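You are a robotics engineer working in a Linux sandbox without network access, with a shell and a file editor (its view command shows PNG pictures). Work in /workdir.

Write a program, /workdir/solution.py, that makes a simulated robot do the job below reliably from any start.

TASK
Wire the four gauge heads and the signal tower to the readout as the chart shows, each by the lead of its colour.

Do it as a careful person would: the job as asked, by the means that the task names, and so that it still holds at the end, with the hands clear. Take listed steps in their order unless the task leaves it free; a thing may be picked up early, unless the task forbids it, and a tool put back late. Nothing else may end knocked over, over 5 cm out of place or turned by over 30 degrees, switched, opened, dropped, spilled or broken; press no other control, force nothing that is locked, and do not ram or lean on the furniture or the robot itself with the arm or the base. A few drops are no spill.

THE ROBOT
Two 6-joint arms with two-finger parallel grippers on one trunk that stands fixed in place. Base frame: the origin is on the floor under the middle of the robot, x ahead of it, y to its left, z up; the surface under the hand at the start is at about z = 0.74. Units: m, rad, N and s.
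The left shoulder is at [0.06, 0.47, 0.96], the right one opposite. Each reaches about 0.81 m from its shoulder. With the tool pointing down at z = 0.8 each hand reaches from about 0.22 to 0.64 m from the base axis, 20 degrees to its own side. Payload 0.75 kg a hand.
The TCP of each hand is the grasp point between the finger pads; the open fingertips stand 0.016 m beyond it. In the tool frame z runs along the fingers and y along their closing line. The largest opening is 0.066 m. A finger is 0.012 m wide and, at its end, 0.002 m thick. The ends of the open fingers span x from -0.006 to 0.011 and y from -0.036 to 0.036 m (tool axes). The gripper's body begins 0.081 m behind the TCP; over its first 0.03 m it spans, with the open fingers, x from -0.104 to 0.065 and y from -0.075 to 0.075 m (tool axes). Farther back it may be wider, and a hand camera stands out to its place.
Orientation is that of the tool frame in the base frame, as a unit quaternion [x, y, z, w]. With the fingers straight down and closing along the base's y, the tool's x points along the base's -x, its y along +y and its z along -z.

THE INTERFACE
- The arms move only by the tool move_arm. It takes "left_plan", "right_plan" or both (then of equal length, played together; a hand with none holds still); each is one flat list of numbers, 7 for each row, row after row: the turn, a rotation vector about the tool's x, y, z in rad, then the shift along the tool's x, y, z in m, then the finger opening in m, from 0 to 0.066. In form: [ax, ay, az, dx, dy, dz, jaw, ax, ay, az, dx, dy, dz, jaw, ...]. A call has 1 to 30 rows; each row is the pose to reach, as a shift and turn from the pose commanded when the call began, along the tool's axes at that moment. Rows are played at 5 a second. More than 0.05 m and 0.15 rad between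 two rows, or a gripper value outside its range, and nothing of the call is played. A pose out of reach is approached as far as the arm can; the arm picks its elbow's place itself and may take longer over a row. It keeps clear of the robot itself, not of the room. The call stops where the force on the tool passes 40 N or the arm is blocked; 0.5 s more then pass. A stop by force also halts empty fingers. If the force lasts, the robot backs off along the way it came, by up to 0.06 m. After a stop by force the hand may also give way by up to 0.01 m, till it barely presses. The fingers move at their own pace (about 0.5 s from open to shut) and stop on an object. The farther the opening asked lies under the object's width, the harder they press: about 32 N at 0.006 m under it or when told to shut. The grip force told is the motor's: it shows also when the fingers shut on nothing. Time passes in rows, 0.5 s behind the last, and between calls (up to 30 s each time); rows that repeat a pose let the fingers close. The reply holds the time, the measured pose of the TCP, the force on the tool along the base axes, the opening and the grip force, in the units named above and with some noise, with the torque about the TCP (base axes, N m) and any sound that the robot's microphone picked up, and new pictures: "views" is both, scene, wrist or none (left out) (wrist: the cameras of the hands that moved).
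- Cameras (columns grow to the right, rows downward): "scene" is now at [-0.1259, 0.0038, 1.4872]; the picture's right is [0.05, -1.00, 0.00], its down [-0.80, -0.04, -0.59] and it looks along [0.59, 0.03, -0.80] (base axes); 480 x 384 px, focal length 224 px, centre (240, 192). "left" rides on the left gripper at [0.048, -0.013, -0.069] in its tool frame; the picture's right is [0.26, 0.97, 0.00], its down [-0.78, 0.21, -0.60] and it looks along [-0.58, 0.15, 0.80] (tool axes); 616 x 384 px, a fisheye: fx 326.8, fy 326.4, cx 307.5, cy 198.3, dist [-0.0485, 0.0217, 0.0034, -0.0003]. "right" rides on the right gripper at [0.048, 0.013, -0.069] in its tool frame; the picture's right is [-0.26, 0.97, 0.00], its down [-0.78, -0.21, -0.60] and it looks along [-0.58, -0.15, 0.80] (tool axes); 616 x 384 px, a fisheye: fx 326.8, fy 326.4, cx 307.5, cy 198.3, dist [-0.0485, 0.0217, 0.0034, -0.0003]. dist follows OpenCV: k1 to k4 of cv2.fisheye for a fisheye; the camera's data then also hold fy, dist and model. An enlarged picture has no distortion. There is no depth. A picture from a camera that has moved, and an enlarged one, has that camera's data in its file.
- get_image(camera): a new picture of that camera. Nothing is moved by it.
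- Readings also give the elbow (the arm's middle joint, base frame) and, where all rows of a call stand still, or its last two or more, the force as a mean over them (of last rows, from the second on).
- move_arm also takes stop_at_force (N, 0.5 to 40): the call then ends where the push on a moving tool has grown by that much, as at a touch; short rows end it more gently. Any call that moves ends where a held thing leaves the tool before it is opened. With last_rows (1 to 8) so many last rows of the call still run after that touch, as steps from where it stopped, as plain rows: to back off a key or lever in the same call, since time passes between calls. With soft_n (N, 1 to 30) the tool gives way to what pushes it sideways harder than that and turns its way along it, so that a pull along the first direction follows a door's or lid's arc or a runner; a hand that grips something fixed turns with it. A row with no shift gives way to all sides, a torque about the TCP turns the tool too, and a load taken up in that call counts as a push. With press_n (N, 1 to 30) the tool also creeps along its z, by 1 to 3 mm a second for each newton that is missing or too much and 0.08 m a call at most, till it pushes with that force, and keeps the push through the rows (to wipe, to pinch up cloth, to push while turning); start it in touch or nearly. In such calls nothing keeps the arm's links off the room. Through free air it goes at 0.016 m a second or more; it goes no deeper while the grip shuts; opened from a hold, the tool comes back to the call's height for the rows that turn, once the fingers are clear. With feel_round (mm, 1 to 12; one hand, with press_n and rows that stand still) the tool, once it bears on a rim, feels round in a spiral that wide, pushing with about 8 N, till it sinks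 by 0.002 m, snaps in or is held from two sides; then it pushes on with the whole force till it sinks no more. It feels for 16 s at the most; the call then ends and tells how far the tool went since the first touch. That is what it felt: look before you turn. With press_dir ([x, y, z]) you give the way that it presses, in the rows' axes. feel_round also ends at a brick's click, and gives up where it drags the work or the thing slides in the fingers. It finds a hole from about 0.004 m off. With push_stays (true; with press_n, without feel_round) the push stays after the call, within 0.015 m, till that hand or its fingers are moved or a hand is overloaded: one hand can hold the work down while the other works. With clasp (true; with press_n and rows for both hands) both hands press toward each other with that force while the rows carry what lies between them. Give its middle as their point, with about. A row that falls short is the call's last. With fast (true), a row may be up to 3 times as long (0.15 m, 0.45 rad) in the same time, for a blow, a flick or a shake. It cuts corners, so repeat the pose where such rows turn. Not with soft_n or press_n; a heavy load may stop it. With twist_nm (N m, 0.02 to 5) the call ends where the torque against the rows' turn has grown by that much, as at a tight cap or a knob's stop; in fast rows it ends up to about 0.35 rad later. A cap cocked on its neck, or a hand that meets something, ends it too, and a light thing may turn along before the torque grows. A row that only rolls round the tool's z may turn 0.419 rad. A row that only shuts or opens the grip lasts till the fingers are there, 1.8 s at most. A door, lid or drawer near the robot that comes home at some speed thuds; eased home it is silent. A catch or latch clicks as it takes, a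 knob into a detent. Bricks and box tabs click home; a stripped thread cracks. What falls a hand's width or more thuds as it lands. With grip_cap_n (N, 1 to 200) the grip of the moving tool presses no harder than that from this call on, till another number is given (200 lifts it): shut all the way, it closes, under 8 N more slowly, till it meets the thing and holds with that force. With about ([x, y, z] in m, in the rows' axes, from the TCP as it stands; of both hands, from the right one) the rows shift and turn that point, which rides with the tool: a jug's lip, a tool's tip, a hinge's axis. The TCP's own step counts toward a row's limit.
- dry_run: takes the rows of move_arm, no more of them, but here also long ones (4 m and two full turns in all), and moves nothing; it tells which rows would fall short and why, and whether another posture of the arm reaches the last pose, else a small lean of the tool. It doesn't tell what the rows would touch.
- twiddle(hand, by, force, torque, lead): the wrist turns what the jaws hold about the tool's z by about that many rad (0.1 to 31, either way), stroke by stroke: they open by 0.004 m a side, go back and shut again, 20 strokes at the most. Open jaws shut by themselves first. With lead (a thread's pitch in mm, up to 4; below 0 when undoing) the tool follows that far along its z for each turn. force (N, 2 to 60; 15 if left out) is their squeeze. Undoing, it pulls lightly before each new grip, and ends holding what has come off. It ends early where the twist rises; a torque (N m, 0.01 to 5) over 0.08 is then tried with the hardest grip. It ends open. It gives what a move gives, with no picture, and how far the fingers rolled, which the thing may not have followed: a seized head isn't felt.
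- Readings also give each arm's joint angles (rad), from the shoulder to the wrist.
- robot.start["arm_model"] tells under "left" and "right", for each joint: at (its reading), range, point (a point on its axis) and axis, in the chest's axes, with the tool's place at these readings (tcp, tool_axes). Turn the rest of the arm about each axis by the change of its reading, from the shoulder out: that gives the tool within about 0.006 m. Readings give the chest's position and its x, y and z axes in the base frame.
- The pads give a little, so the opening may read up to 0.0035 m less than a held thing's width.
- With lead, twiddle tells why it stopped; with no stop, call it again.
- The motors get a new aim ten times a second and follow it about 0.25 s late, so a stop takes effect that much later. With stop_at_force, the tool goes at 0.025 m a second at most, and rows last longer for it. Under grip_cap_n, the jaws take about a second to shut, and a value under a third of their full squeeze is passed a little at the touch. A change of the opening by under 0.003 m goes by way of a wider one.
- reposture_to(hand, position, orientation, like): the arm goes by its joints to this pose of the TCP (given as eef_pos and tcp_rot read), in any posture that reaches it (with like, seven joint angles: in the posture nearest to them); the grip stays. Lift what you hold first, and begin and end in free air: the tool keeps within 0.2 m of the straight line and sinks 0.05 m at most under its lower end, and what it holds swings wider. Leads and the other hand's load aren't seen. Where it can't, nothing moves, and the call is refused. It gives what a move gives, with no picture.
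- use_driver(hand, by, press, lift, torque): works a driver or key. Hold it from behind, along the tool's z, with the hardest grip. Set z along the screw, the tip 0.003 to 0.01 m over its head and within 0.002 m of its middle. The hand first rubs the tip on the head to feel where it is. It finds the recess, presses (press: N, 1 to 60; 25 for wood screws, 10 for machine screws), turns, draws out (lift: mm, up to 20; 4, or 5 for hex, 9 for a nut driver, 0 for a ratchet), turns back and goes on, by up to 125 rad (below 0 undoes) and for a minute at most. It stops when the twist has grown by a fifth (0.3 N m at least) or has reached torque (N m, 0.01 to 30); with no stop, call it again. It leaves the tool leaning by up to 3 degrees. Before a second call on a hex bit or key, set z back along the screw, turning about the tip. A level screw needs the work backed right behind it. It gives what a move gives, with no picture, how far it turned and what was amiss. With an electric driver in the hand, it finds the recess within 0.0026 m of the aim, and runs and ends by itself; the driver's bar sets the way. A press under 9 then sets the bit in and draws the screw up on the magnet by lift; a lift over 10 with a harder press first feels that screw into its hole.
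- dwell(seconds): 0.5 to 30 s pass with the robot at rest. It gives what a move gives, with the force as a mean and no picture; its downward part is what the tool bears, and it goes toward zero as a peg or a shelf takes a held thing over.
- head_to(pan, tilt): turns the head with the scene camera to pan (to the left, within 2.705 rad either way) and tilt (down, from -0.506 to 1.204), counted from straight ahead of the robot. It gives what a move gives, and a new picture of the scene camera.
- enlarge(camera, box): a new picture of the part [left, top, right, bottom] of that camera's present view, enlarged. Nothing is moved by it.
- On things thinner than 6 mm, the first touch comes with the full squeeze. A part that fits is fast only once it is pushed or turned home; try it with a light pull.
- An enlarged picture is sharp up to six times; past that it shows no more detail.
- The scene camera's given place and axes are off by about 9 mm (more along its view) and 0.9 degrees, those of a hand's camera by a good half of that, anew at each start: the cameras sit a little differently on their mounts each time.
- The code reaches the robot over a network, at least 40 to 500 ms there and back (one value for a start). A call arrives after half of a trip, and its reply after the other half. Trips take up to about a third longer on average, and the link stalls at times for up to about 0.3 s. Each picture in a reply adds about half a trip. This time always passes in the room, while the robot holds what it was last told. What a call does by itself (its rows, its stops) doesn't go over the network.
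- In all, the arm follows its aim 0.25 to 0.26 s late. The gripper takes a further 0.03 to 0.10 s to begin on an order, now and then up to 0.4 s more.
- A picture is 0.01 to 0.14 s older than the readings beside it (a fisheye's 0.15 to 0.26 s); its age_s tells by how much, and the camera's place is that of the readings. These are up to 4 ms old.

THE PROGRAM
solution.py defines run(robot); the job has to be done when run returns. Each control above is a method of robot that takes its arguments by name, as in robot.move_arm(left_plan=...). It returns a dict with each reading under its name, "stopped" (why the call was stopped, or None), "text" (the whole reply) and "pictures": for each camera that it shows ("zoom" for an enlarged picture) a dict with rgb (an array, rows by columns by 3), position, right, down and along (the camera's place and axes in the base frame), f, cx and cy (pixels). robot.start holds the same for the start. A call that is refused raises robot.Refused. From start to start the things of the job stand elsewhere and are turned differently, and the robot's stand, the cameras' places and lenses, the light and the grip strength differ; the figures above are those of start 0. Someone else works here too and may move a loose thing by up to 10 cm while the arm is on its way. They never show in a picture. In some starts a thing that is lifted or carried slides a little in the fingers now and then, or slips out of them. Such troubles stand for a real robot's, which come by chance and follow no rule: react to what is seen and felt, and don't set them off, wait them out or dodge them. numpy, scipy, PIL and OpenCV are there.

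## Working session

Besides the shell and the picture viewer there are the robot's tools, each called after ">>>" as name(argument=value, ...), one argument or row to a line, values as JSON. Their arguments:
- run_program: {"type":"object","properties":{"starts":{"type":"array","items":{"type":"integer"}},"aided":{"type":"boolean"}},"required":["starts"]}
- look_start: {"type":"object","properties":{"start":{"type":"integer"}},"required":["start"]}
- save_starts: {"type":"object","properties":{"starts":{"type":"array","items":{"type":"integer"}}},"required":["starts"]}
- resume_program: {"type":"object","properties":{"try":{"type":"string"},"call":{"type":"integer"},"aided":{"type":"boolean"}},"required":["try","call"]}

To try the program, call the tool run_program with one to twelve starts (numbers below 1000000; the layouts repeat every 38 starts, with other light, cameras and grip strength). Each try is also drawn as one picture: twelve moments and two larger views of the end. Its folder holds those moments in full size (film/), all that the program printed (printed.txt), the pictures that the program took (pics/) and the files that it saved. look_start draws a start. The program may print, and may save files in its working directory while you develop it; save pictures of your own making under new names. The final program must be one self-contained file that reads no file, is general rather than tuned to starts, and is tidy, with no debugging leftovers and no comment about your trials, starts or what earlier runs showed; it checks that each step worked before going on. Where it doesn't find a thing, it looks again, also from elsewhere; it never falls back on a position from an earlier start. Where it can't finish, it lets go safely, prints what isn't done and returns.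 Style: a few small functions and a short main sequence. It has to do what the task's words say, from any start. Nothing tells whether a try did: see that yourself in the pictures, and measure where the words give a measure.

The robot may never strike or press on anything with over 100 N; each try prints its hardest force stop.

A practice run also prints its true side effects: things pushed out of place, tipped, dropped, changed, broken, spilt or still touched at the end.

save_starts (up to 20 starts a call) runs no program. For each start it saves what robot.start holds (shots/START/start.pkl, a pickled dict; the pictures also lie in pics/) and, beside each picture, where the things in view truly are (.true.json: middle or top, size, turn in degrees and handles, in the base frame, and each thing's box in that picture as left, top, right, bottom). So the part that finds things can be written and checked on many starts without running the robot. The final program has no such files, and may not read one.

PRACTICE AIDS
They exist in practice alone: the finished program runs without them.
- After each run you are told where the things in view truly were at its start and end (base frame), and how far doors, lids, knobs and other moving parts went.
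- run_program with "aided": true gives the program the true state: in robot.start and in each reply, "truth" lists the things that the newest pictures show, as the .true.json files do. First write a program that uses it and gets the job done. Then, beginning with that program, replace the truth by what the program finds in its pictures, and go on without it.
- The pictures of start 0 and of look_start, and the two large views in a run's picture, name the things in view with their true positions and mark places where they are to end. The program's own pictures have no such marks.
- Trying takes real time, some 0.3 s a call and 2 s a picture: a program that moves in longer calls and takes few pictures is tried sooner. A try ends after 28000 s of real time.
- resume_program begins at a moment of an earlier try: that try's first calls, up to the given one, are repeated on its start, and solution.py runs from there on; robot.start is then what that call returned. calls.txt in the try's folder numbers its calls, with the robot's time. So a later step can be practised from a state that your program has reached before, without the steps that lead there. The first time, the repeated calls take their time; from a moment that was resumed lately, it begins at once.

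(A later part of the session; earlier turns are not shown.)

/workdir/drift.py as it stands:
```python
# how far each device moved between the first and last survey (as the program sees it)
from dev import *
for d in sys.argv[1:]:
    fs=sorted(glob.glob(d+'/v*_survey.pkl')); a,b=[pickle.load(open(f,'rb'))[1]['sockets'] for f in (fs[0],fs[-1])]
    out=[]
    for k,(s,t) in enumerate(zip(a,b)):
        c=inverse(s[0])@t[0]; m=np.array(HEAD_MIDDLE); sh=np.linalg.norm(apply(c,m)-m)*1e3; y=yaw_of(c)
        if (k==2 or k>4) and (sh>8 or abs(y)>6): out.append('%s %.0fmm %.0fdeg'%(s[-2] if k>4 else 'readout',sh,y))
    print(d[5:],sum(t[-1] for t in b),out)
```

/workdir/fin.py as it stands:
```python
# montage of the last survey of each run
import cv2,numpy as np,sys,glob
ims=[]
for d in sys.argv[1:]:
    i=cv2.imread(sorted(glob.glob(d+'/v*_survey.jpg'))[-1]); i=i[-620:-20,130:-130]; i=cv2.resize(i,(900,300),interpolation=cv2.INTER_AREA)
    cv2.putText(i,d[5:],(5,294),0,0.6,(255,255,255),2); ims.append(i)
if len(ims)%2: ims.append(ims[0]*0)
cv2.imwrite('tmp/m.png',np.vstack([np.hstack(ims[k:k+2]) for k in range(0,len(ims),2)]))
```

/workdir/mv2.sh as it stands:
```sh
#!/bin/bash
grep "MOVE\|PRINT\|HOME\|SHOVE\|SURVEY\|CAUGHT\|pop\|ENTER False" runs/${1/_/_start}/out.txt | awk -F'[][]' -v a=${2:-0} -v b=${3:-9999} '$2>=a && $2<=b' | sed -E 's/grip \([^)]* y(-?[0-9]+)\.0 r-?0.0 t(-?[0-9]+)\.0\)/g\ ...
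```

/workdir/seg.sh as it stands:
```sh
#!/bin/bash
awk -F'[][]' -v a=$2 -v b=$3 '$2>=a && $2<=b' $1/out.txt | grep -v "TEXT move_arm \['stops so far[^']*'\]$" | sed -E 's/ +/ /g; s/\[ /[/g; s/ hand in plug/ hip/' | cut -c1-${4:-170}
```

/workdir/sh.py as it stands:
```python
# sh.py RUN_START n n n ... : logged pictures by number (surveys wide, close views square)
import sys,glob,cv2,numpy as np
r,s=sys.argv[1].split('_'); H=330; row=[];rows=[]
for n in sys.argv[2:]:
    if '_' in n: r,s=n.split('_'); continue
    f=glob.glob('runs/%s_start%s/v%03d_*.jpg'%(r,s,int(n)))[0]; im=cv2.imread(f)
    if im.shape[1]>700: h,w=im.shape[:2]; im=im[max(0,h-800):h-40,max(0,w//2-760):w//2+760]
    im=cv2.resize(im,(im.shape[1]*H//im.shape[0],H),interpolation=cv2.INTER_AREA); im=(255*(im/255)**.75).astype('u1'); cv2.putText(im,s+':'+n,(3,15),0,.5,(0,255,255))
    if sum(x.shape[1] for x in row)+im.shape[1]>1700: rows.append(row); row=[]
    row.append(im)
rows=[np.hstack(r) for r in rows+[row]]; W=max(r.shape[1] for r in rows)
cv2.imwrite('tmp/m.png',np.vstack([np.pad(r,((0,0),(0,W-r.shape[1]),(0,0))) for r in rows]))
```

>>> run_program(
  starts=[267181,147790,786914,568985,881046,183786,432384,872615,881204,814214],
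)

```text
start 267181: the program ran to its end; ended at 646 s after 441 calls; force stops 0; side effects: none; picture: runs/038_start267181/film.png
truly, at the start (base frame, m): blue lead middle [0.266, -0.032, 0.743]; blue plug middle [0.311, 0.097, 0.747], turned -29.0 degrees; blue plug middle [0.35, 0.075, 0.747], turned -28.0 degrees; yellow lead middle [0.443, 0.411, 0.743]; yellow plug middle [0.413, 0.277, 0.747], turned 2.0 degrees; yellow plug middle [0.457, 0.275, 0.747], turned 174.0 degrees; green lead middle [0.298, -0.302, 0.743]; green plug middle [0.264, -0.17, 0.747], turned -180.0 degrees; green plug middle [0.307, -0.166, 0.747], turned 11.0 degrees; red lead middle [0.453, 0.063, 0.743]; red plug middle [0.367, 0.169, 0.747], turned -156.0 degrees; red plug middle [0.406, 0.19, 0.747], turned -158.0 degrees; black lead middle [0.423, -0.264, 0.743]; black plug middle [0.378, -0.136, 0.747], turned -175.0 degrees; black plug middle [0.421, -0.128, 0.747], turned 16.0 degrees; bore head middle [0.549, 0.269, 0.797], turned -92.0 degrees
truly, at the end (base frame, m): blue lead middle [0.434, 0.264, 0.757]; blue plug middle [0.546, 0.424, 0.771], turned -80.0 degrees; blue plug middle [0.54, 0.112, 0.77], turned -102.0 degrees; yellow lead middle [0.392, 0.191, 0.752]; yellow plug middle [0.546, 0.157, 0.77], turned 54.0 degrees; yellow plug middle [0.492, 0.271, 0.77], turned 86.0 degrees; green lead middle [0.396, -0.075, 0.757]; green plug middle [0.53, 0.02, 0.77], turned 94.0 degrees; green plug middle [0.472, -0.135, 0.77], turned -98.0 degrees; red lead middle [0.448, -0.071, 0.764]; red plug middle [0.536, 0.066, 0.77], turned -99.0 degrees; red plug middle [0.48, -0.228, 0.77], turned 75.0 degrees; black lead middle [0.494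, -0.195, 0.775]; black plug middle [0.525, -0.026, 0.77], turned -96.0 degrees; black plug middle [0.642, -0.26, 0.77], turned 128.0 degrees; thickness head middle [0.602, 0.437, 0.815], turned -77.0 degrees

start 147790: the program ran to its end; ended at 1226 s after 707 calls; force stops 0; side effects: none; picture: runs/038_start147790/film.png
truly, at the start (base frame, m): blue lead middle [0.272, -0.139, 0.743]; blue plug middle [0.272, -0.003, 0.747], turned 166.0 degrees; blue plug middle [0.315, -0.01, 0.747], turned 2.0 degrees; yellow lead middle [0.35, 0.224, 0.743]; yellow plug middle [0.404, 0.099, 0.747], turned 38.0 degrees; yellow plug middle [0.441, 0.122, 0.747], turned -150.0 degrees; green lead middle [0.328, -0.4, 0.743]; green plug middle [0.309, -0.266, 0.747], turned 179.0 degrees; green plug middle [0.351, -0.266, 0.747], turned 6.0 degrees; red lead middle [0.423, -0.123, 0.743]; red plug middle [0.43, 0.013, 0.747], turned 162.0 degrees; red plug middle [0.473, 0.004, 0.747], turned 161.0 degrees; black lead middle [0.401, -0.449, 0.743]; black plug middle [0.388, -0.313, 0.747], turned 138.0 degrees; black plug middle [0.433, -0.317, 0.747], turned 2.0 degrees; flatness head middle [0.5, -0.403, 0.81], turned -89.0 degrees
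truly, at the end (base frame, m): blue lead middle [0.458, 0.104, 0.755]; blue plug middle [0.614, 0.231, 0.769], turned -75.0 degrees; blue plug middle [0.525, -0.044, 0.77], turned -98.0 degrees; yellow lead middle [0.399, 0.074, 0.751]; yellow plug middle [0.493, 0.101, 0.77], turned -65.0 degrees; yellow plug middle [0.525, 0.002, 0.77], turned 88.0 degrees; green lead middle [0.421, -0.145, 0.766]; green plug middle [0.523, -0.136, 0.77], turned -93.0 degrees; green plug middle [0.48, -0.259, 0.77], turned -110.0 degrees; red lead middle [0.43, -0.242, 0.767]; red plug middle [0.524, -0.09, 0.77], turned -92.0 degrees; red plug middle [0.454, -0.392, 0.769], turned 89.0 degrees; black lead middle [0.427, -0.329, 0.755]; black plug middle [0.521, -0.182, 0.77], turned -7.0 degrees; flatness head middle [0.512, -0.384, 0.81], turned -82.0 degrees; finger cot jar middle [0.315, 0.785, 0.769], turned -90.0 degrees
Looking again: a head in the way did not follow the hand.
Looking again: the fingers do not hold the green plug.
Looking again: something holds the green plug back.

start 786914: the program ran to its end; ended at 792 s after 472 calls; force stops 0; side effects: none; picture: runs/038_start786914/film.png
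truly, at the start (base frame, m): blue lead middle [0.344, 0.013, 0.743]; blue plug middle [0.288, 0.138, 0.747], turned 160.0 degrees; blue plug middle [0.331, 0.147, 0.747], turned 17.0 degrees; yellow lead middle [0.347, 0.36, 0.743]; yellow plug middle [0.379, 0.227, 0.747], turned 27.0 degrees; yellow plug middle [0.419, 0.244, 0.747], turned -160.0 degrees; green lead middle [0.356, -0.321, 0.743]; green plug middle [0.308, -0.194, 0.747], turned -173.0 degrees; green plug middle [0.351, -0.185, 0.747], turned 25.0 degrees; red lead middle [0.427, -0.024, 0.744]; red plug middle [0.428, 0.108, 0.747], turned 169.0 degrees; red plug middle [0.476, 0.107, 0.747], turned 165.0 degrees; black lead middle [0.44, -0.318, 0.743]; black plug middle [0.438, -0.182, 0.747], turned 151.0 degrees; black plug middle [0.481, -0.189, 0.747], turned -3.0 degrees; gauge readout middle [0.594, 0.02, 0.8], turned -79.0 degrees
truly, at the end (base frame, m): blue lead middle [0.382, 0.179, 0.756]; blue plug middle [0.464, 0.353, 0.77], turned 151.0 degrees; blue plug middle [0.514, 0.052, 0.77], turned -89.0 degrees; yellow lead middle [0.388, 0.173, 0.753]; yellow plug middle [0.506, 0.097, 0.77], turned -79.0 degrees; yellow plug middle [0.512, 0.241, 0.77], turned 71.0 degrees; green lead middle [0.425, -0.166, 0.757]; green plug middle [0.53, -0.039, 0.77], turned -80.0 degrees; green plug middle [0.533, -0.182, 0.77], turned 98.0 degrees; red lead middle [0.44, -0.149, 0.76]; red plug middle [0.522, 0.006, 0.77], turned 99.0 degrees; red plug middle [0.473, -0.295, 0.77], turned 98.0 degrees; black lead middle [0.47, -0.255, 0.756]; black plug middle [0.539, -0.084, 0.77], turned -79.0 degrees; black plug middle [0.616, -0.379, 0.77], turned 95.0 degrees; thickness head middle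 [0.52, 0.368, 0.815], turned -75.0 degrees
Looking again: the black plug cannot be pushed in as it is held.

start 568985: the program ran to its end; ended at 746 s after 498 calls; force stops 0; side effects: none; picture: runs/038_start568985/film.png
truly, at the start (base frame, m): blue lead middle [0.411, 0.091, 0.743]; blue plug middle [0.345, 0.21, 0.747], turned -165.0 degrees; blue plug middle [0.386, 0.225, 0.747], turned 31.0 degrees; yellow lead middle [0.51, 0.511, 0.743]; yellow plug middle [0.455, 0.386, 0.747], turned -9.0 degrees; yellow plug middle [0.497, 0.375, 0.747], turned 163.0 degrees; green lead middle [0.44, -0.261, 0.744]; green plug middle [0.369, -0.157, 0.747], turned 23.0 degrees; green plug middle [0.399, -0.123, 0.747], turned 20.0 degrees; red lead middle [0.51, 0.138, 0.743]; red plug middle [0.473, 0.269, 0.747], turned -179.0 degrees; red plug middle [0.516, 0.274, 0.747], turned 180.0 degrees; black lead middle [0.475, -0.249, 0.745]; black plug middle [0.456, -0.115, 0.747], turned 173.0 degrees; black plug middle [0.504, -0.114, 0.747], turned 178.0 degrees; runout head middle [0.618, -0.083, 0.787], turned -102.0 degrees
truly, at the end (base frame, m): blue lead middle [0.471, 0.336, 0.756]; blue plug middle [0.594, 0.476, 0.77], turned 84.0 degrees; blue plug middle [0.554, 0.165, 0.77], turned 88.0 degrees; yellow lead middle [0.456, 0.294, 0.752]; yellow plug middle [0.558, 0.211, 0.77], turned -90.0 degrees; yellow plug middle [0.601, 0.303, 0.77], turned 91.0 degrees; green lead middle [0.478, -0.062, 0.755]; green plug middle [0.547, 0.073, 0.77], turned 69.0 degrees; green plug middle [0.562, -0.07, 0.77], turned 80.0 degrees; red lead middle [0.505, -0.059, 0.76]; red plug middle [0.551, 0.118, 0.77], turned 87.0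 degrees; red plug middle [0.562, -0.197, 0.77], turned -94.0 degrees; black lead middle [0.52, -0.149, 0.755]; black plug middle [0.544, 0.027, 0.77], turned 86.0 degrees

start 881046: the program ran to its end; ended at 691 s after 448 calls; force stops 0; side effects: none; picture: runs/038_start881046/film.png
truly, at the start (base frame, m): blue lead middle [0.276, 0.064, 0.743]; blue plug middle [0.242, 0.196, 0.747], turned 178.0 degrees; blue plug middle [0.286, 0.2, 0.747], turned 9.0 degrees; yellow lead middle [0.43, 0.336, 0.743]; yellow plug middle [0.339, 0.234, 0.747], turned -27.0 degrees; yellow plug middle [0.376, 0.211, 0.747], turned 145.0 degrees; green lead middle [0.245, -0.301, 0.743]; green plug middle [0.259, -0.165, 0.747], turned 158.0 degrees; green plug middle [0.301, -0.177, 0.747], turned -7.0 degrees; red lead middle [0.355, -0.064, 0.745]; red plug middle [0.375, 0.069, 0.747], turned -11.0 degrees; red plug middle [0.411, 0.054, 0.748], turned 161.0 degrees; black lead middle [0.358, -0.314, 0.743]; black plug middle [0.376, -0.18, 0.747], turned 158.0 degrees; black plug middle [0.418, -0.192, 0.747], turned -11.0 degrees; gauge readout middle [0.524, 0.005, 0.8], turned -87.0 degrees
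truly, at the end (base frame, m): blue lead middle [0.45, 0.193, 0.796]; blue plug middle [0.448, 0.047, 0.77], turned -94.0 degrees; blue plug middle [0.584, 0.327, 0.771], turned -69.0 degrees; yellow lead middle [0.388, 0.207, 0.792]; yellow plug middle [0.446, 0.093, 0.771], turned -68.0 degrees; yellow plug middle [0.475, 0.224, 0.77], turned -86.0 degrees; green lead middle [0.34, -0.147, 0.753]; green plug middle [0.453, -0.045, 0.77], turned -87.0 degrees; green plug middle [0.481, -0.203, 0.77], turned -96.0 degrees; red lead middle [0.336, -0.159, 0.761]; red plug middle [0.405, -0.314, 0.77], turned -79.0 degrees; red plug middle [0.451, 0.001, 0.77], turned -85.0 degrees; black lead middle [0.374, -0.247, 0.753]; black plug middle [0.455, -0.091, 0.77], turned -87.0 degrees; black plug middle [0.517, -0.371, 0.77], turned 84.0 degrees; flatness head middle [0.463, -0.307, 0.81], turned -83.0 degrees
Looking again: the fingers do not hold the blue plug.

start 183786: the program ran to its end; ended at 963 s after 563 calls; force stops 0; side effects: none; picture: runs/038_start183786/film.png
truly, at the start (base frame, m): blue lead middle [0.335, 0.05, 0.744]; blue plug middle [0.311, 0.184, 0.747], turned 5.0 degrees; blue plug middle [0.357, 0.184, 0.747], turned -180.0 degrees; yellow lead middle [0.504, 0.42, 0.743]; yellow plug middle [0.451, 0.295, 0.747], turned -9.0 degrees; yellow plug middle [0.493, 0.284, 0.747], turned 163.0 degrees; green lead middle [0.26, -0.373, 0.743]; green plug middle [0.288, -0.24, 0.747], turned -21.0 degrees; green plug middle [0.329, -0.256, 0.747], turned -21.0 degrees; red lead middle [0.325, -0.019, 0.745]; red plug middle [0.387, 0.104, 0.747], turned 146.0 degrees; red plug middle [0.424, 0.071, 0.748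], turned 154.0 degrees; black lead middle [0.437, -0.288, 0.743]; black plug middle [0.414, -0.154, 0.747], turned 175.0 degrees; black plug middle [0.458, -0.154, 0.747], turned 6.0 degrees; flatness head middle [0.573, -0.302, 0.81], turned -93.0 degrees
truly, at the end (base frame, m): blue lead middle [0.473, 0.165, 0.77]; blue plug middle [0.497, 0.065, 0.77], turned -104.0 degrees; blue plug middle [0.593, 0.343, 0.77], turned -86.0 degrees; yellow lead middle [0.398, 0.177, 0.752]; yellow plug middle [0.498, 0.111, 0.77], turned -91.0 degrees; yellow plug middle [0.555, 0.209, 0.77], turned 95.0 degrees; green lead middle [0.368, -0.107, 0.752]; green plug middle [0.496, -0.027, 0.77], turned -90.0 degrees; green plug middle [0.499, -0.181, 0.77], turned -95.0 degrees; red lead middle [0.432, -0.106, 0.765]; red plug middle [0.515, -0.298, 0.77], turned 91.0 degrees; red plug middle [0.497, 0.019, 0.77], turned 85.0 degrees; black lead middle [0.482, -0.248, 0.762]; black plug middle [0.495, -0.073, 0.77], turned 91.0 degrees; flatness head middle [0.573, -0.302, 0.81], turned -93.0 degrees
Looking again: the socket for the black plug is not where it was.

start 432384: the program ran to its end; ended at 774 s after 496 calls; force stops 0; side effects: none; picture: runs/038_start432384/film.png
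truly, at the start (base frame, m): blue lead middle [0.313, -0.002, 0.744]; blue plug middle [0.298, 0.139, 0.747], turned 15.0 degrees; blue plug middle [0.341, 0.124, 0.747], turned 2.0 degrees; yellow lead middle [0.459, 0.293, 0.743]; yellow plug middle [0.425, 0.168, 0.747], turned -17.0 degrees; yellow plug middle [0.465, 0.154, 0.747], turned 159.0 degrees; green lead middle [0.307, -0.466, 0.744]; green plug middle [0.263, -0.322, 0.747], turned 167.0 degrees; green plug middle [0.308, -0.349, 0.747], turned 21.0 degrees; red lead middle [0.36, -0.086, 0.744]; red plug middle [0.384, 0.046, 0.747], turned 159.0 degrees; red plug middle [0.427, 0.034, 0.747], turned 153.0 degrees; black lead middle [0.384, -0.446, 0.746]; black plug middle [0.423, -0.319, 0.747], turned -19.0 degrees; black plug middle [0.459, -0.339, 0.748], turned 154.0 degrees; bore head middle [0.574, 0.133, 0.797], turned -78.0 degrees
truly, at the end (base frame, m): blue lead middle [0.461, 0.034, 0.771]; blue plug middle [0.507, 0.241, 0.77], turned -69.0 degrees; blue plug middle [0.512, -0.037, 0.77], turned -88.0 degrees; yellow lead middle [0.385, 0.043, 0.752]; yellow plug middle [0.512, 0.01, 0.77], turned -92.0 degrees; yellow plug middle [0.517, 0.122, 0.77], turned -66.0 degrees; green lead middle [0.378, -0.197, 0.752]; green plug middle [0.511, -0.128, 0.77], turned 76.0 degrees; green plug middle [0.502, -0.288, 0.77], turned 86.0 degrees; red lead middle [0.457, -0.209, 0.772]; red plug middle [0.511, -0.083, 0.77], turned 88.0 degrees; red plug middle [0.502, -0.403, 0.77], turned 89.0 degrees; black lead middle [0.477, -0.347, 0.754]; black plug middle [0.51, -0.174, 0.77], turned -93.0 degrees; black plug middle [0.63, -0.465, 0.77], turned 107.0 degrees; finger cot jar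 middle [0.315, 0.785, 0.769], turned -90.0 degrees
Looking again: the fingers do not hold the green plug.

start 872615: the program ran to its end; ended at 733 s after 497 calls; force stops 0; side effects: none; picture: runs/038_start872615/film.png
truly, at the start (base frame, m): blue lead middle [0.334, -0.123, 0.743]; blue plug middle [0.288, -0.002, 0.747], turned -158.0 degrees; blue plug middle [0.328, 0.016, 0.747], turned 27.0 degrees; yellow lead middle [0.372, 0.287, 0.743]; yellow plug middle [0.381, 0.151, 0.747], turned 18.0 degrees; yellow plug middle [0.424, 0.161, 0.747], turned -170.0 degrees; green lead middle [0.3, -0.403, 0.743]; green plug middle [0.285, -0.267, 0.747], turned 172.0 degrees; green plug middle [0.329, -0.269, 0.747], turned 3.0 degrees; red lead middle [0.455, -0.081, 0.743]; red plug middle [0.38, 0.033, 0.747], turned -166.0 degrees; red plug middle [0.42, 0.051, 0.747], turned -164.0 degrees; black lead middle [0.489, -0.312, 0.743]; black plug middle [0.42, -0.195, 0.747], turned -161.0 degrees; black plug middle [0.46, -0.179, 0.747], turned -167.0 degrees; gauge readout middle [0.583, -0.042, 0.8], turned -90.0 degrees
truly, at the end (base frame, m): blue lead middle [0.371, 0.147, 0.755]; blue plug middle [0.441, 0.306, 0.769], turned -81.0 degrees; blue plug middle [0.51, 0.004, 0.77], turned -109.0 degrees; yellow lead middle [0.363, 0.121, 0.752]; yellow plug middle [0.509, 0.049, 0.77], turned -91.0 degrees; yellow plug middle [0.473, 0.19, 0.77], turned -100.0 degrees; green lead middle [0.418, -0.211, 0.757]; green plug middle [0.511, -0.089, 0.77], turned -91.0 degrees; green plug middle [0.537, -0.233, 0.77], turned 93.0 degrees; red lead middle [0.428, -0.206, 0.762]; red plug middle [0.51, -0.043, 0.77],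 turned -94.0 degrees; red plug middle [0.46, -0.375, 0.77], turned -69.0 degrees; black lead middle [0.452, -0.254, 0.754]; black plug middle [0.511, -0.135, 0.77], turned -88.0 degrees; flatness head middle [0.518, -0.38, 0.81], turned -95.0 degrees; thickness head middle [0.499, 0.299, 0.815], turned -97.0 degrees

start 881204: the program ran to its end; ended at 889 s after 520 calls; force stops 0; side effects: none; picture: runs/038_start881204/film.png
truly, at the start (base frame, m): blue lead middle [0.256, -0.135, 0.743]; blue plug middle [0.231, -0.013, 0.747], turned -178.0 degrees; blue plug middle [0.275, -0.01, 0.747], turned 9.0 degrees; yellow lead middle [0.404, 0.345, 0.743]; yellow plug middle [0.392, 0.209, 0.747], turned 10.0 degrees; yellow plug middle [0.435, 0.212, 0.747], turned -178.0 degrees; green lead middle [0.292, -0.368, 0.743]; green plug middle [0.258, -0.236, 0.747], turned 170.0 degrees; green plug middle [0.302, -0.232, 0.747], turned 14.0 degrees; red lead middle [0.386, -0.104, 0.743]; red plug middle [0.382, 0.011, 0.747], turned -162.0 degrees; red plug middle [0.423, 0.026, 0.747], turned -167.0 degrees; black lead middle [0.381, -0.343, 0.743]; black plug middle [0.342, -0.212, 0.747], turned 14.0 degrees; black plug middle [0.386, -0.206, 0.747], turned -175.0 degrees; flatness head middle [0.51, -0.355, 0.81], turned -90.0 degrees
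truly, at the end (base frame, m): blue lead middle [0.341, 0.155, 0.756]; blue plug middle [0.438, 0.333, 0.77], turned 117.0 degrees; blue plug middle [0.452, 0.011, 0.77], turned -88.0 degrees; yellow lead middle [0.329, 0.13, 0.752]; yellow plug middle [0.447, 0.056, 0.77], turned -84.0 degrees; yellow plug middle [0.47, 0.195, 0.77], turned 75.0 degrees; green lead middle [0.318, -0.146, 0.754]; green plug middle [0.462, -0.081, 0.77], turned -45.0 degrees; green plug middle [0.43, -0.236, 0.77], turned 128.0 degrees; red lead middle [0.35, -0.191, 0.755]; red plug middle [0.457, -0.036, 0.77], turned 97.0 degrees; red plug middle [0.452, -0.355, 0.77], turned 98.0 degrees; black lead middle [0.424, -0.31, 0.753]; black plug middle [0.467, -0.127, 0.77], turned -79.0 degrees; black plug middle [0.571, -0.426, 0.77], turned 117.0 degrees; thickness head middle [0.491, 0.356, 0.815], turned -66.0 degrees

start 814214: the program ran to its end; ended at 1101 s after 604 calls; force stops 2, the hardest at 40 N; side effects: none; picture: runs/038_start814214/film.png
truly, at the start (base frame, m): blue lead middle [0.376, 0.072, 0.749]; blue plug middle [0.277, 0.163, 0.747], turned -145.0 degrees; blue plug middle [0.312, 0.189, 0.747], turned 40.0 degrees; yellow lead middle [0.417, 0.335, 0.743]; yellow plug middle [0.401, 0.199, 0.747], turned 7.0 degrees; yellow plug middle [0.444, 0.201, 0.747], turned 179.0 degrees; green lead middle [0.306, -0.344, 0.743]; green plug middle [0.27, -0.213, 0.747], turned -179.0 degrees; green plug middle [0.314, -0.208, 0.747], turned 12.0 degrees; red lead middle [0.373, -0.057, 0.743]; red plug middle [0.394, 0.078, 0.747], turned 157.0 degrees; red plug middle [0.435, 0.064, 0.747], turned 147.0 degrees; black lead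 middle [0.42, -0.337, 0.743]; black plug middle [0.39, -0.204, 0.747], turned 178.0 degrees; black plug middle [0.434, -0.202, 0.747], turned 9.0 degrees; gauge readout middle [0.58, 0.006, 0.8], turned -101.0 degrees
truly, at the end (base frame, m): blue lead middle [0.436, 0.159, 0.768]; blue plug middle [0.481, 0.367, 0.77], turned -72.0 degrees; blue plug middle [0.513, 0.064, 0.77], turned -100.0 degrees; yellow lead middle [0.374, 0.151, 0.753]; yellow plug middle [0.521, 0.109, 0.77], turned 77.0 degrees; yellow plug middle [0.486, 0.224, 0.77], turned 105.0 degrees; green lead middle [0.361, -0.116, 0.751]; green plug middle [0.496, -0.026, 0.77], turned -97.0 degrees; green plug middle [0.472, -0.191, 0.77], turned -86.0 degrees; red lead middle [0.439, -0.114, 0.772]; red plug middle [0.504, 0.019, 0.77], turned -101.0 degrees; red plug middle [0.483, -0.327, 0.77], turned 69.0 degrees; black lead middle [0.492, -0.134, 0.786]; black plug middle [0.485, -0.071, 0.77], turned 61.0 degrees; black plug middle [0.652, -0.282, 0.77], turned -130.0 degrees; thickness head middle [0.537, 0.383, 0.815], turned -75.0 degrees
Looking again: the red plug cannot be pushed in as it is held.
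```

```bash
cd /workdir && python3 drift.py runs/038_*; python3 fin.py runs/038_*; for r in runs/038_*; do echo $r $(grep -c "HOME.*True" $r/out.txt) $(grep -c "MOVE" $r/out.txt) $(grep -c "SHOVE" $r/out.txt) $(grep -c "pop" $r/out.txt) $(grep -c thud $r/out.txt); done; grep -n -i "stopped\|force on" runs/038_start814214/out.txt | cut -c1-250 | head; ./mv2.sh 038_814214 0 330
```

```text
038_start147790 10 ['blue 30mm -17deg', 'green 8mm -21deg', 'red 25mm 7deg', 'black 27mm 16deg']
038_start183786 10 ['black 28mm 14deg']
038_start267181 10 ['red 27mm -16deg']
038_start432384 10 ['black 34mm 15deg']
038_start568985 10 ['black 33mm 1deg']
038_start786914 10 ['black 29mm 17deg']
038_start814214 10 ['black 29mm -0deg', 'red 42mm -13deg']
038_start872615 10 ['red 35mm -2deg']
038_start881046 10 []
038_start881204 10 ['blue 29mm -15deg', 'black 39mm 21deg']
runs/038_start147790 10 14 5 0 0
runs/038_start183786 10 15 1 0 0
runs/038_start267181 10 11 1 0 0
runs/038_start432384 10 13 1 0 0
runs/038_start568985 10 13 1 0 0
runs/038_start786914 10 12 1 0 0
runs/038_start814214 11 15 4 1 0
runs/038_start872615 10 11 2 0 0
runs/038_start881046 10 12 0 0 0
runs/038_start881204 10 14 2 0 0
316:[343] TEXT move_arm ['stopped in row 23 (right hand): the force on the tool passed its limit at 40 N (the readings are from after the stop); the commanded pose is now the measured one']
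319:[347] TEXT move_arm ['stopped in row 6 (right hand): the force on the tool passed its limit at 40 N (the readings are from after the stop); the commanded pose is now the measured one']
[58] v002 [58] SHOVE red (499 -300 y-1.5) -> (485 -305 y-24) 2 steps (-5.0 0.0 -10 y-0.0) trouble blue 0.0+0.0>0.0 yellow 0.0+0.0>0.0 green 0.0+0.0>0.0 black 0.
[86] v003 [86] SHOVE red (485 -304 y-23) -> (491 -330 y-15) 2 steps (-5.0 0.0 -10 y-0.0) trouble blue 0.0+0.0>0.0 yellow 0.0+0.0>0.0 green 0.0+0.0>0.0 black 0.0
[113] v004 [113] SHOVE black (629 -283 y-33) -> (656 -299 y-33) 3 steps (-0.4 -0.3 -11 y30 r0.0 t24) trouble blue 0.0+0.0>0.0 yellow 0.0+0.0>0.0 green 0.0+0.0>0.
[145] v005 [145] SHOVE black (652 -296 y-31) -> (657 -287 y-31) 2 steps (1.8 0.0 -11 y-0.0 r0.0 t36) trouble blue 0.0+0.0>0.0 yellow 0.0+0.0>0.0 green 0.0+0.0>0.
[172] v006  right black (384 -192 y92) g-0,23 connect (498 -71 y-11) costs 0.7 0.0 0.0 tangle 0.00
[191] HOME black 1 right (-0.6 -0.3 -0.5 y-0.5 r-0.6 t-0.1) True 1 [-10.4, -4.8, 2.9]
[202] v015  right black (453 -189 y28) g-0,15 connect (657 -286 y-33) costs 3.2 0.4 1.7 tangle 0.01
[222] HOME black 2 right (-0.1 -0.6 -0.1 y0.3 r-0.3 t-0.3) True 2 [-13.0, 2.5, 2.7]
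[233] v024  right green (308 -194 y95) g-0,23 connect (479 -190 y-5.8) costs 0.7 0.0 0.0 tangle 0.00
[253] HOME green 2 right (0.6 -2.0 -1.7 y-0.1 r-0.4 t-0.6) True 2 [-13.6, -2.6, 5.3]
[264] v033  right green (264 -200 y88 r8.0) g-0,23 connect (507 -26 y-11) costs 1.9 0.1 0.5 tangle 0.00
[285] HOME green 1 right (1.3 -0.7 -1.4 y-0.3 r-0.6 t0.1) True 2 [-13.4, -0.3, 6.4]
[296] v042  left red (392 91 y72) g-0,23 connect (516 19 y-11) costs 4.9 0.0 0.0 tangle 0.22
[307] CAUGHT 9
[317] HOME red 1 left (0.7 0.1 -0.4 y0.3 r-0.0 t-0.7) True 1 [-10.8, 7.7, 2.9]
[328] v052  right red (434 77 y72) g-0,23 connect (491 -330 y-14) costs 2.6 0.0 0.0 tangle 0.06
```

View /workdir/tmp/m.png

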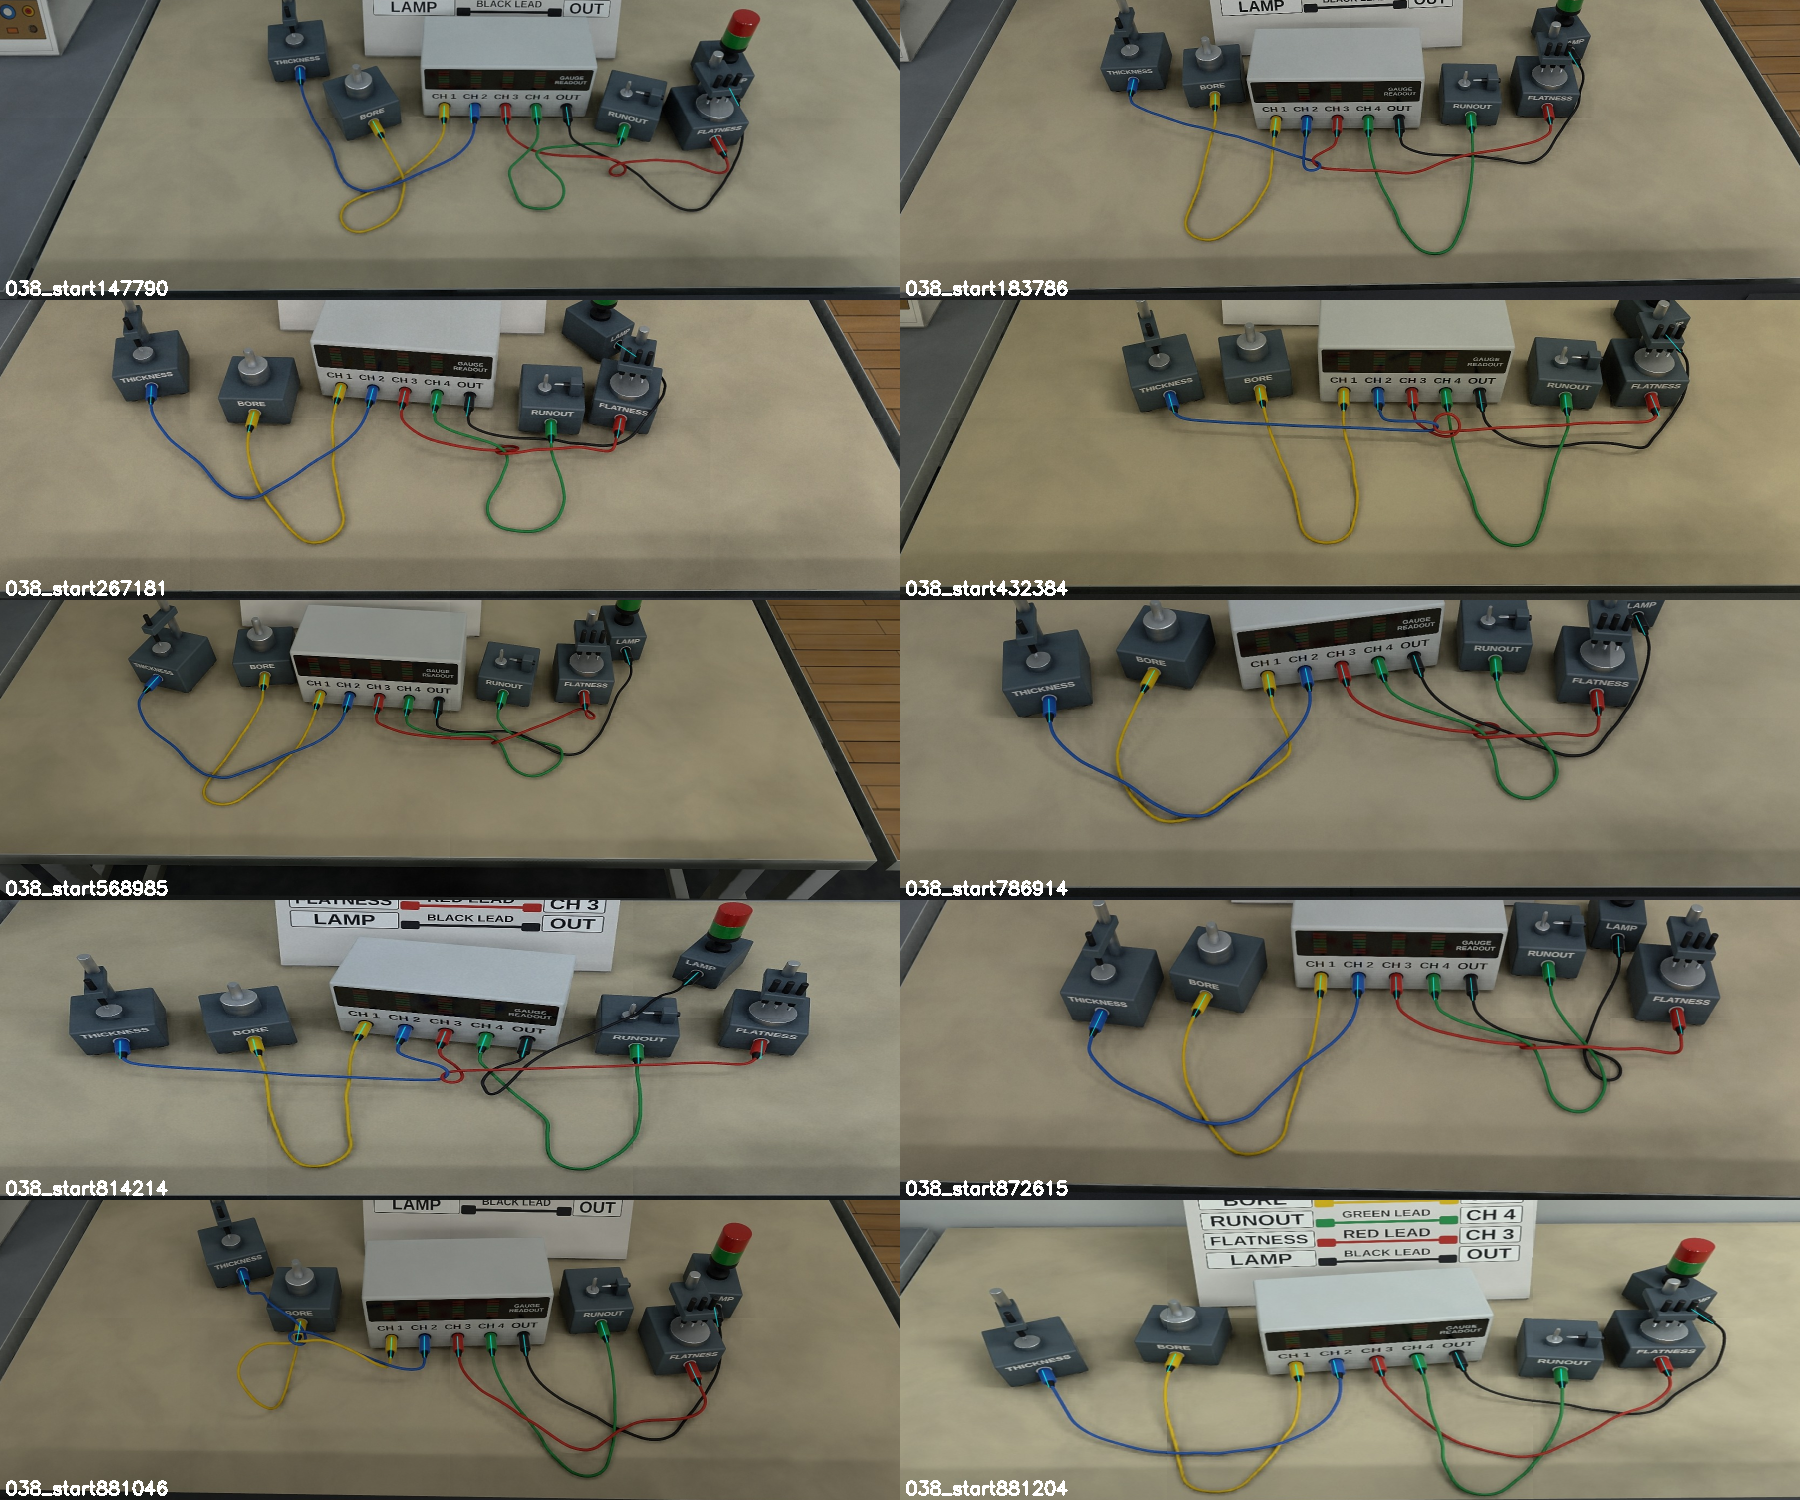

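```bash
cd /workdir && ./mv2.sh 038_814214 328 700; ./seg.sh runs/038_start814214 336 352 190; ./mv2.sh 038_147790
```

```text
[328] v052  right red (434 77 y72) g-0,23 connect (491 -330 y-14) costs 2.6 0.0 0.0 tangle 0.06
[342] red plug cannot be pushed in as it is held.
[357] v057  right red (430 -10 742 y51) g-0,23 tug (360 -12 y51) costs 6.0 0.0 0.0 tangle 0.02
[375] v058  right red (418 -24 742 y46) g-0,23 tug (348 -20 y46) costs 9.1 0.0 0.0 tangle 0.07
[395] v059  right red (439 -2.6 742 y44 r-8.0) g-0,23 tug (369 4.1 y44) costs 12 0.3 0.0 tangle 0.08
[406] TEXT move_arm ['heard: pop']
[417] v060  left red (463 20 y-5.3) g-0,23 connect (511 18 y-10) costs 3.7 0.1 0.0 tangle 0.06
[436] HOME red 1 left (0.3 0.4 -0.7 y0.2 r0.3 t-0.4) True 1 [-12.0, 8.1, 2.6]
[447] v069  right red (436 56 y77 r-8.0) g-0,23 connect (491 -330 y-14) costs 3.8 0.1 0.0 tangle 0.04
[470] HOME red 2 right (-0.6 -0.3 -0.0 y-0.7 r0.5 t-0.3) True 1 [-11.3, -0.2, 4.7]
[481] v081  left yellow (395 190 y-88) g-0,23 connect (528 109 y-10) costs 0.9 0.0 0.0 tangle 0.02
[500] HOME yellow 1 left (0.1 0.4 0.0 y0.3 r0.3 t0.2) True 1 [-11.9, 5.2, 3.2]
[511] v090  left yellow (440 190 y-92 r16) g-0,23 connect (493 229 y16) costs 0.8 0.4 0.0 tangle 0.00
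[532] HOME yellow 2 left (0.4 0.3 0.2 y0.4 r0.0 t0.1) True 2 [-10.3, -1.8, 2.8]
[543] v099  left blue (324 99 y103) g-0,23 connect (520 63 y-10) costs 0.8 0.0 0.0 tangle 0.00
[562] HOME blue 1 left (0.4 0.4 -0.6 y0.2 r0.4 t-0.5) True 1 [-12.4, 4.8, 3.5]
[573] v108  left blue (299 40 y93) g-0,23 connect (487 373 y14) costs 1.8 0.1 0.0 tangle 0.01
[593] HOME blue 2 left (0.3 0.3 -0.2 y0.8 r-0.6 t-0.7) True 2 [-11.3, -2.0, 3.2]
[604] v117 [336] go r 1 (429.3 62.1 741.8 y72.4 r-0.0 t24.0) err [0.5 1.6 3.1] F [-1.3, -1.4, 1.0] 0.0296 
[338] go r 2 (429.0 61.4 781.8 y72.4 r-0.0 t24.0) err [-3.2 -3.8 -15.7] F [4.4, 5.9, -2.6] 0.0137 
[339] plug v055_red.jpg (432.4 75.0 768.8 y71.5 r0.4 t-0.6) d (-1.4 -1.0 -1.5 y-0.8 r-0.0 t-0.1) f 0.72 hip (-18.6 0.7 -2.9 y0.8 r-0.0 t23.1)
[340] go r 21 (447.0 -318.6 767.1 y-13.4 r-0.0 t23.1) err [-7.8 3.7 1.1] F [-2.2, 0.1, 1.8] 0.0135 
[341] plug v056_red.jpg (452.6 -318.9 785.5 y-13.8 r0.7 t52.3) d (-4.8 0.3 14.5 y0.1 r-0.1 t52.7) f 0.78 hip (-22.2 0.5 0.4 y0.3 r0.6 t-29.7)
[341] refit 0.28 0.70 0.78 0.71 0.74
[342] go r 1 (447.0 -318.6 767.1 y-13.4 r-0.0 t23.1) err [-2.9 3.6 0.2] F [-2.4, -1.1, 1.0] 0.0135 
[342] PRINT Looking again: the red plug cannot be pushed in as it is held.
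[343] TEXT move_arm ['stopped in row 23 (right hand): the force on the tool passed its limit at 40 N (the readings are from after the stop); the commanded pose is now the measured one']
[344] go r 1 (478.9 12.9 780.3 y65.0 r-0.5 t21.4) err [0.7 0.2 -0.3] F [-0.4, -2.2, 3.9] 0.0135 
[346] go r 2 (469.0 5.4 812.1 y65.4 r-1.0 t21.2) err [-8.4 3.4 -12. ] F [5.3, 6.4, -1.9] 0.0295 
[347] TEXT move_arm ['stopped in row 6 (right hand): the force on the tool passed its limit at 40 N (the readings are from after the stop); the commanded pose is now the measured one']
[348] go r 2 (436.8 -35.0 855.9 y62.4 r1.6 t9.3) err [-2.3 0.3 -12.1] F [0.6, -0.1, -1.7] 0.0295 
[349] go r 14 (280.0 -500.0 1030.0 y0.0 r-0.0 t0.0) err [2.6 -0.3 -4.9] F [2.8, -0.4, 0.0] 0.0295 
[66] v003 [66] SHOVE blue (646 205 y27) -> (627 242 y12) 2 steps (3.5 0.0 -10 y-0.0 r0.0 t45) trouble blue 0.0+30.0>0.1 yellow 0.0+0.2>0.2 green 0.0+0.0>0.0 red
[99] v004 [99] SHOVE red (463 -394 y1.6) -> (476 -381 y9.1) 2 steps (-5.0 0.0 -10 y-0.0) trouble blue 0.7+0.1>0.1 yellow 0.0+0.2>0.2 green 0.0+0.0>0.0 red 0.6+0
[129] v005 [129] SHOVE black (588 -390 y-10) -> (604 -443 y11) 2 steps (-2.8 0.0 -10 y-0.0 r0.0 t12) trouble blue 0.8+0.1>0.1 yellow 0.0+0.3>0.3 green 0.0+0.0>0.
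[140] PRINT Looking again: a head in the way did not follow the hand.
[153] v006 [156] SHOVE black (610 -393 y22) -> (588 -443 y7.4) 3 steps (-2.8 0.0 -10 y-0.0 r0.0 t12) trouble blue 0.7+0.1>0.1 yellow 0.0+0.3>0.3 green 0.0+0.0>0.
[190] v008  right black (394 -290 y93) g-0,23 connect (540 -171 y-0.2) costs 0.8 0.0 0.0 tangle 0.00
[210] HOME black 1 right (-1.0 0.1 0.1 y0.5 r-0.1 t-0.1) True 2 [-10.0, -1.0, 3.6]
[223] v017  right black (463 -297 y19 r-8.0) g-0,23 connect (587 -447 y6.9 r24) costs 1.1 0.1 0.2 tangle 0.00
[242] HOME black 2 right (-0.3 0.4 -1.4 y0.2 r25 t-0.5) True 1 [-11.9, -0.8, 3.2]
[255] v026 [255] SHOVE black (587 -450 773 y5.3) -> (583 -430 773 y5.3) 2 steps (-2.8 0.0 -10 y-0.0 r0.0 t12) trouble blue 0.7+0.1>0.1 yellow 0.0+0.3>0.3 green 0
[284] v027  right green (404 -267 y71) g-0,23 connect (540 -125 y-0.2) costs 4.3 0.0 0.0 tangle 0.22
[294] fingers do not hold the green plug.
[308] v030  right green (358 -339 742 y54) g-0,23 tug (305 -412 y54) costs 4.7 0.0 0.0 tangle 0.55
[330] v031  right green (340 -354 y55) g-0,23 connect (540 -125 y-0.2) costs 2.7 0.0 0.0 tangle 0.00
[347] PRINT Looking again: something holds the green plug back.
[361] v040  right green (420 -273 y58) g-0,29 connect (494 -278 y0.0) costs 1.9 0.3 0.3 tangle 0.00
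x [390] HOME green 2 right (0.1 -0.2 0.2 y0.3 r0.0 t0.1) True 1 [-11.7, -0.9, 3.9]
[403] v057  right green (260 -311 742 y-2.4) g180,23 tug (230 -271 y-2.4) costs 9.2 1.0 0.1 tangle 0.38
[430] v058  right green (338 -308 y-19) g-0,29 connect (540 -125 y-0.2) costs 5.6 0.3 0.3 tangle 0.12
[441] CAUGHT 1
x x x x x [491] HOME green 1 right (1.9 -0.4 -0.7 y-0.8 r-0.3 t-0.1) True 3 [-18.8, -7.6, 2.3]
[504] v093  right red (434 34 y79) g-0,23 connect (540 -79 y-0.2) costs 0.9 0.0 0.0 tangle 0.01
[523] HOME red 1 right (0.1 0.7 -0.2 y0.2 r0.0 t-0.7) True 1 [-15.0, -6.4, 3.3]
[536] v102  right red (477 25 y80 r-16) g-0,23 connect (475 -380 y8.4 r-8.0) costs 2.4 0.4 0.0 tangle 0.02
[561] HOME red 2 right (3.4 -0.3 -2.1 y-0.3 r-7.7 t-0.3) True 7 [-22.8, -3.6, 1.9]
[574] v111  left yellow (448 120 y-56) g-0,23 connect (541 12 y-0.3 r-8.0) costs 0.7 0.0 0.0 tangle 0.00
[594] HOME yellow 1 left (0.7 -1.1 0.9 y-0.6 r-7.6 t0.1) True 2 [-13.1, 4.4, 0.8]
[607] v120  left yellow (411 94 y-39) g-0,23 connect (505 116 y26) costs 0.6 0.0 0.2 tangle 0.00
[629] HOME yellow 2 left (0.9 0.2 -0.2 y-0.4 r0.2 t0.2) True 3 [-14.8, -1.3, 4.8]
[642] v129  right blue (319 10 y81) g-0,23 connect (540 -33 y-0.2) costs 1.2 0.0 0.0 tangle 0.02
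[662] HOME blue 1 right (1.6 3.0 -0.2 y1.5 r-0.1 t-0.3) True 2 [-12.6, -3.5, 0.5]
[675] v138  left blue (273 17 y80) g-0,15 connect (626 244 y9.8) costs 3.7 0.4 0.6 tangle 0.07
[694] HOME blue 2 left (-0.7 0.1 -2.0 y0.3 r-0.1 t-0.8) True 1 [-16.1, 2.9, 5.4]
[707] v147 
```

```bash
cd /workdir && python3 sh.py 038_814214 52 56 57 58 59 60; grep -E "^ *34[2-9]" runs/038_start814214/calls.txt | cut -c1-200
```

```text
342 686.8 s move_arm
343 692.4 s move_arm
344 693.7 s move_arm
345 695.3 s move_arm
346 696.8 s move_arm
347 698.9 s move_arm
348 700.3 s move_arm
349 704.4 s move_arm
```

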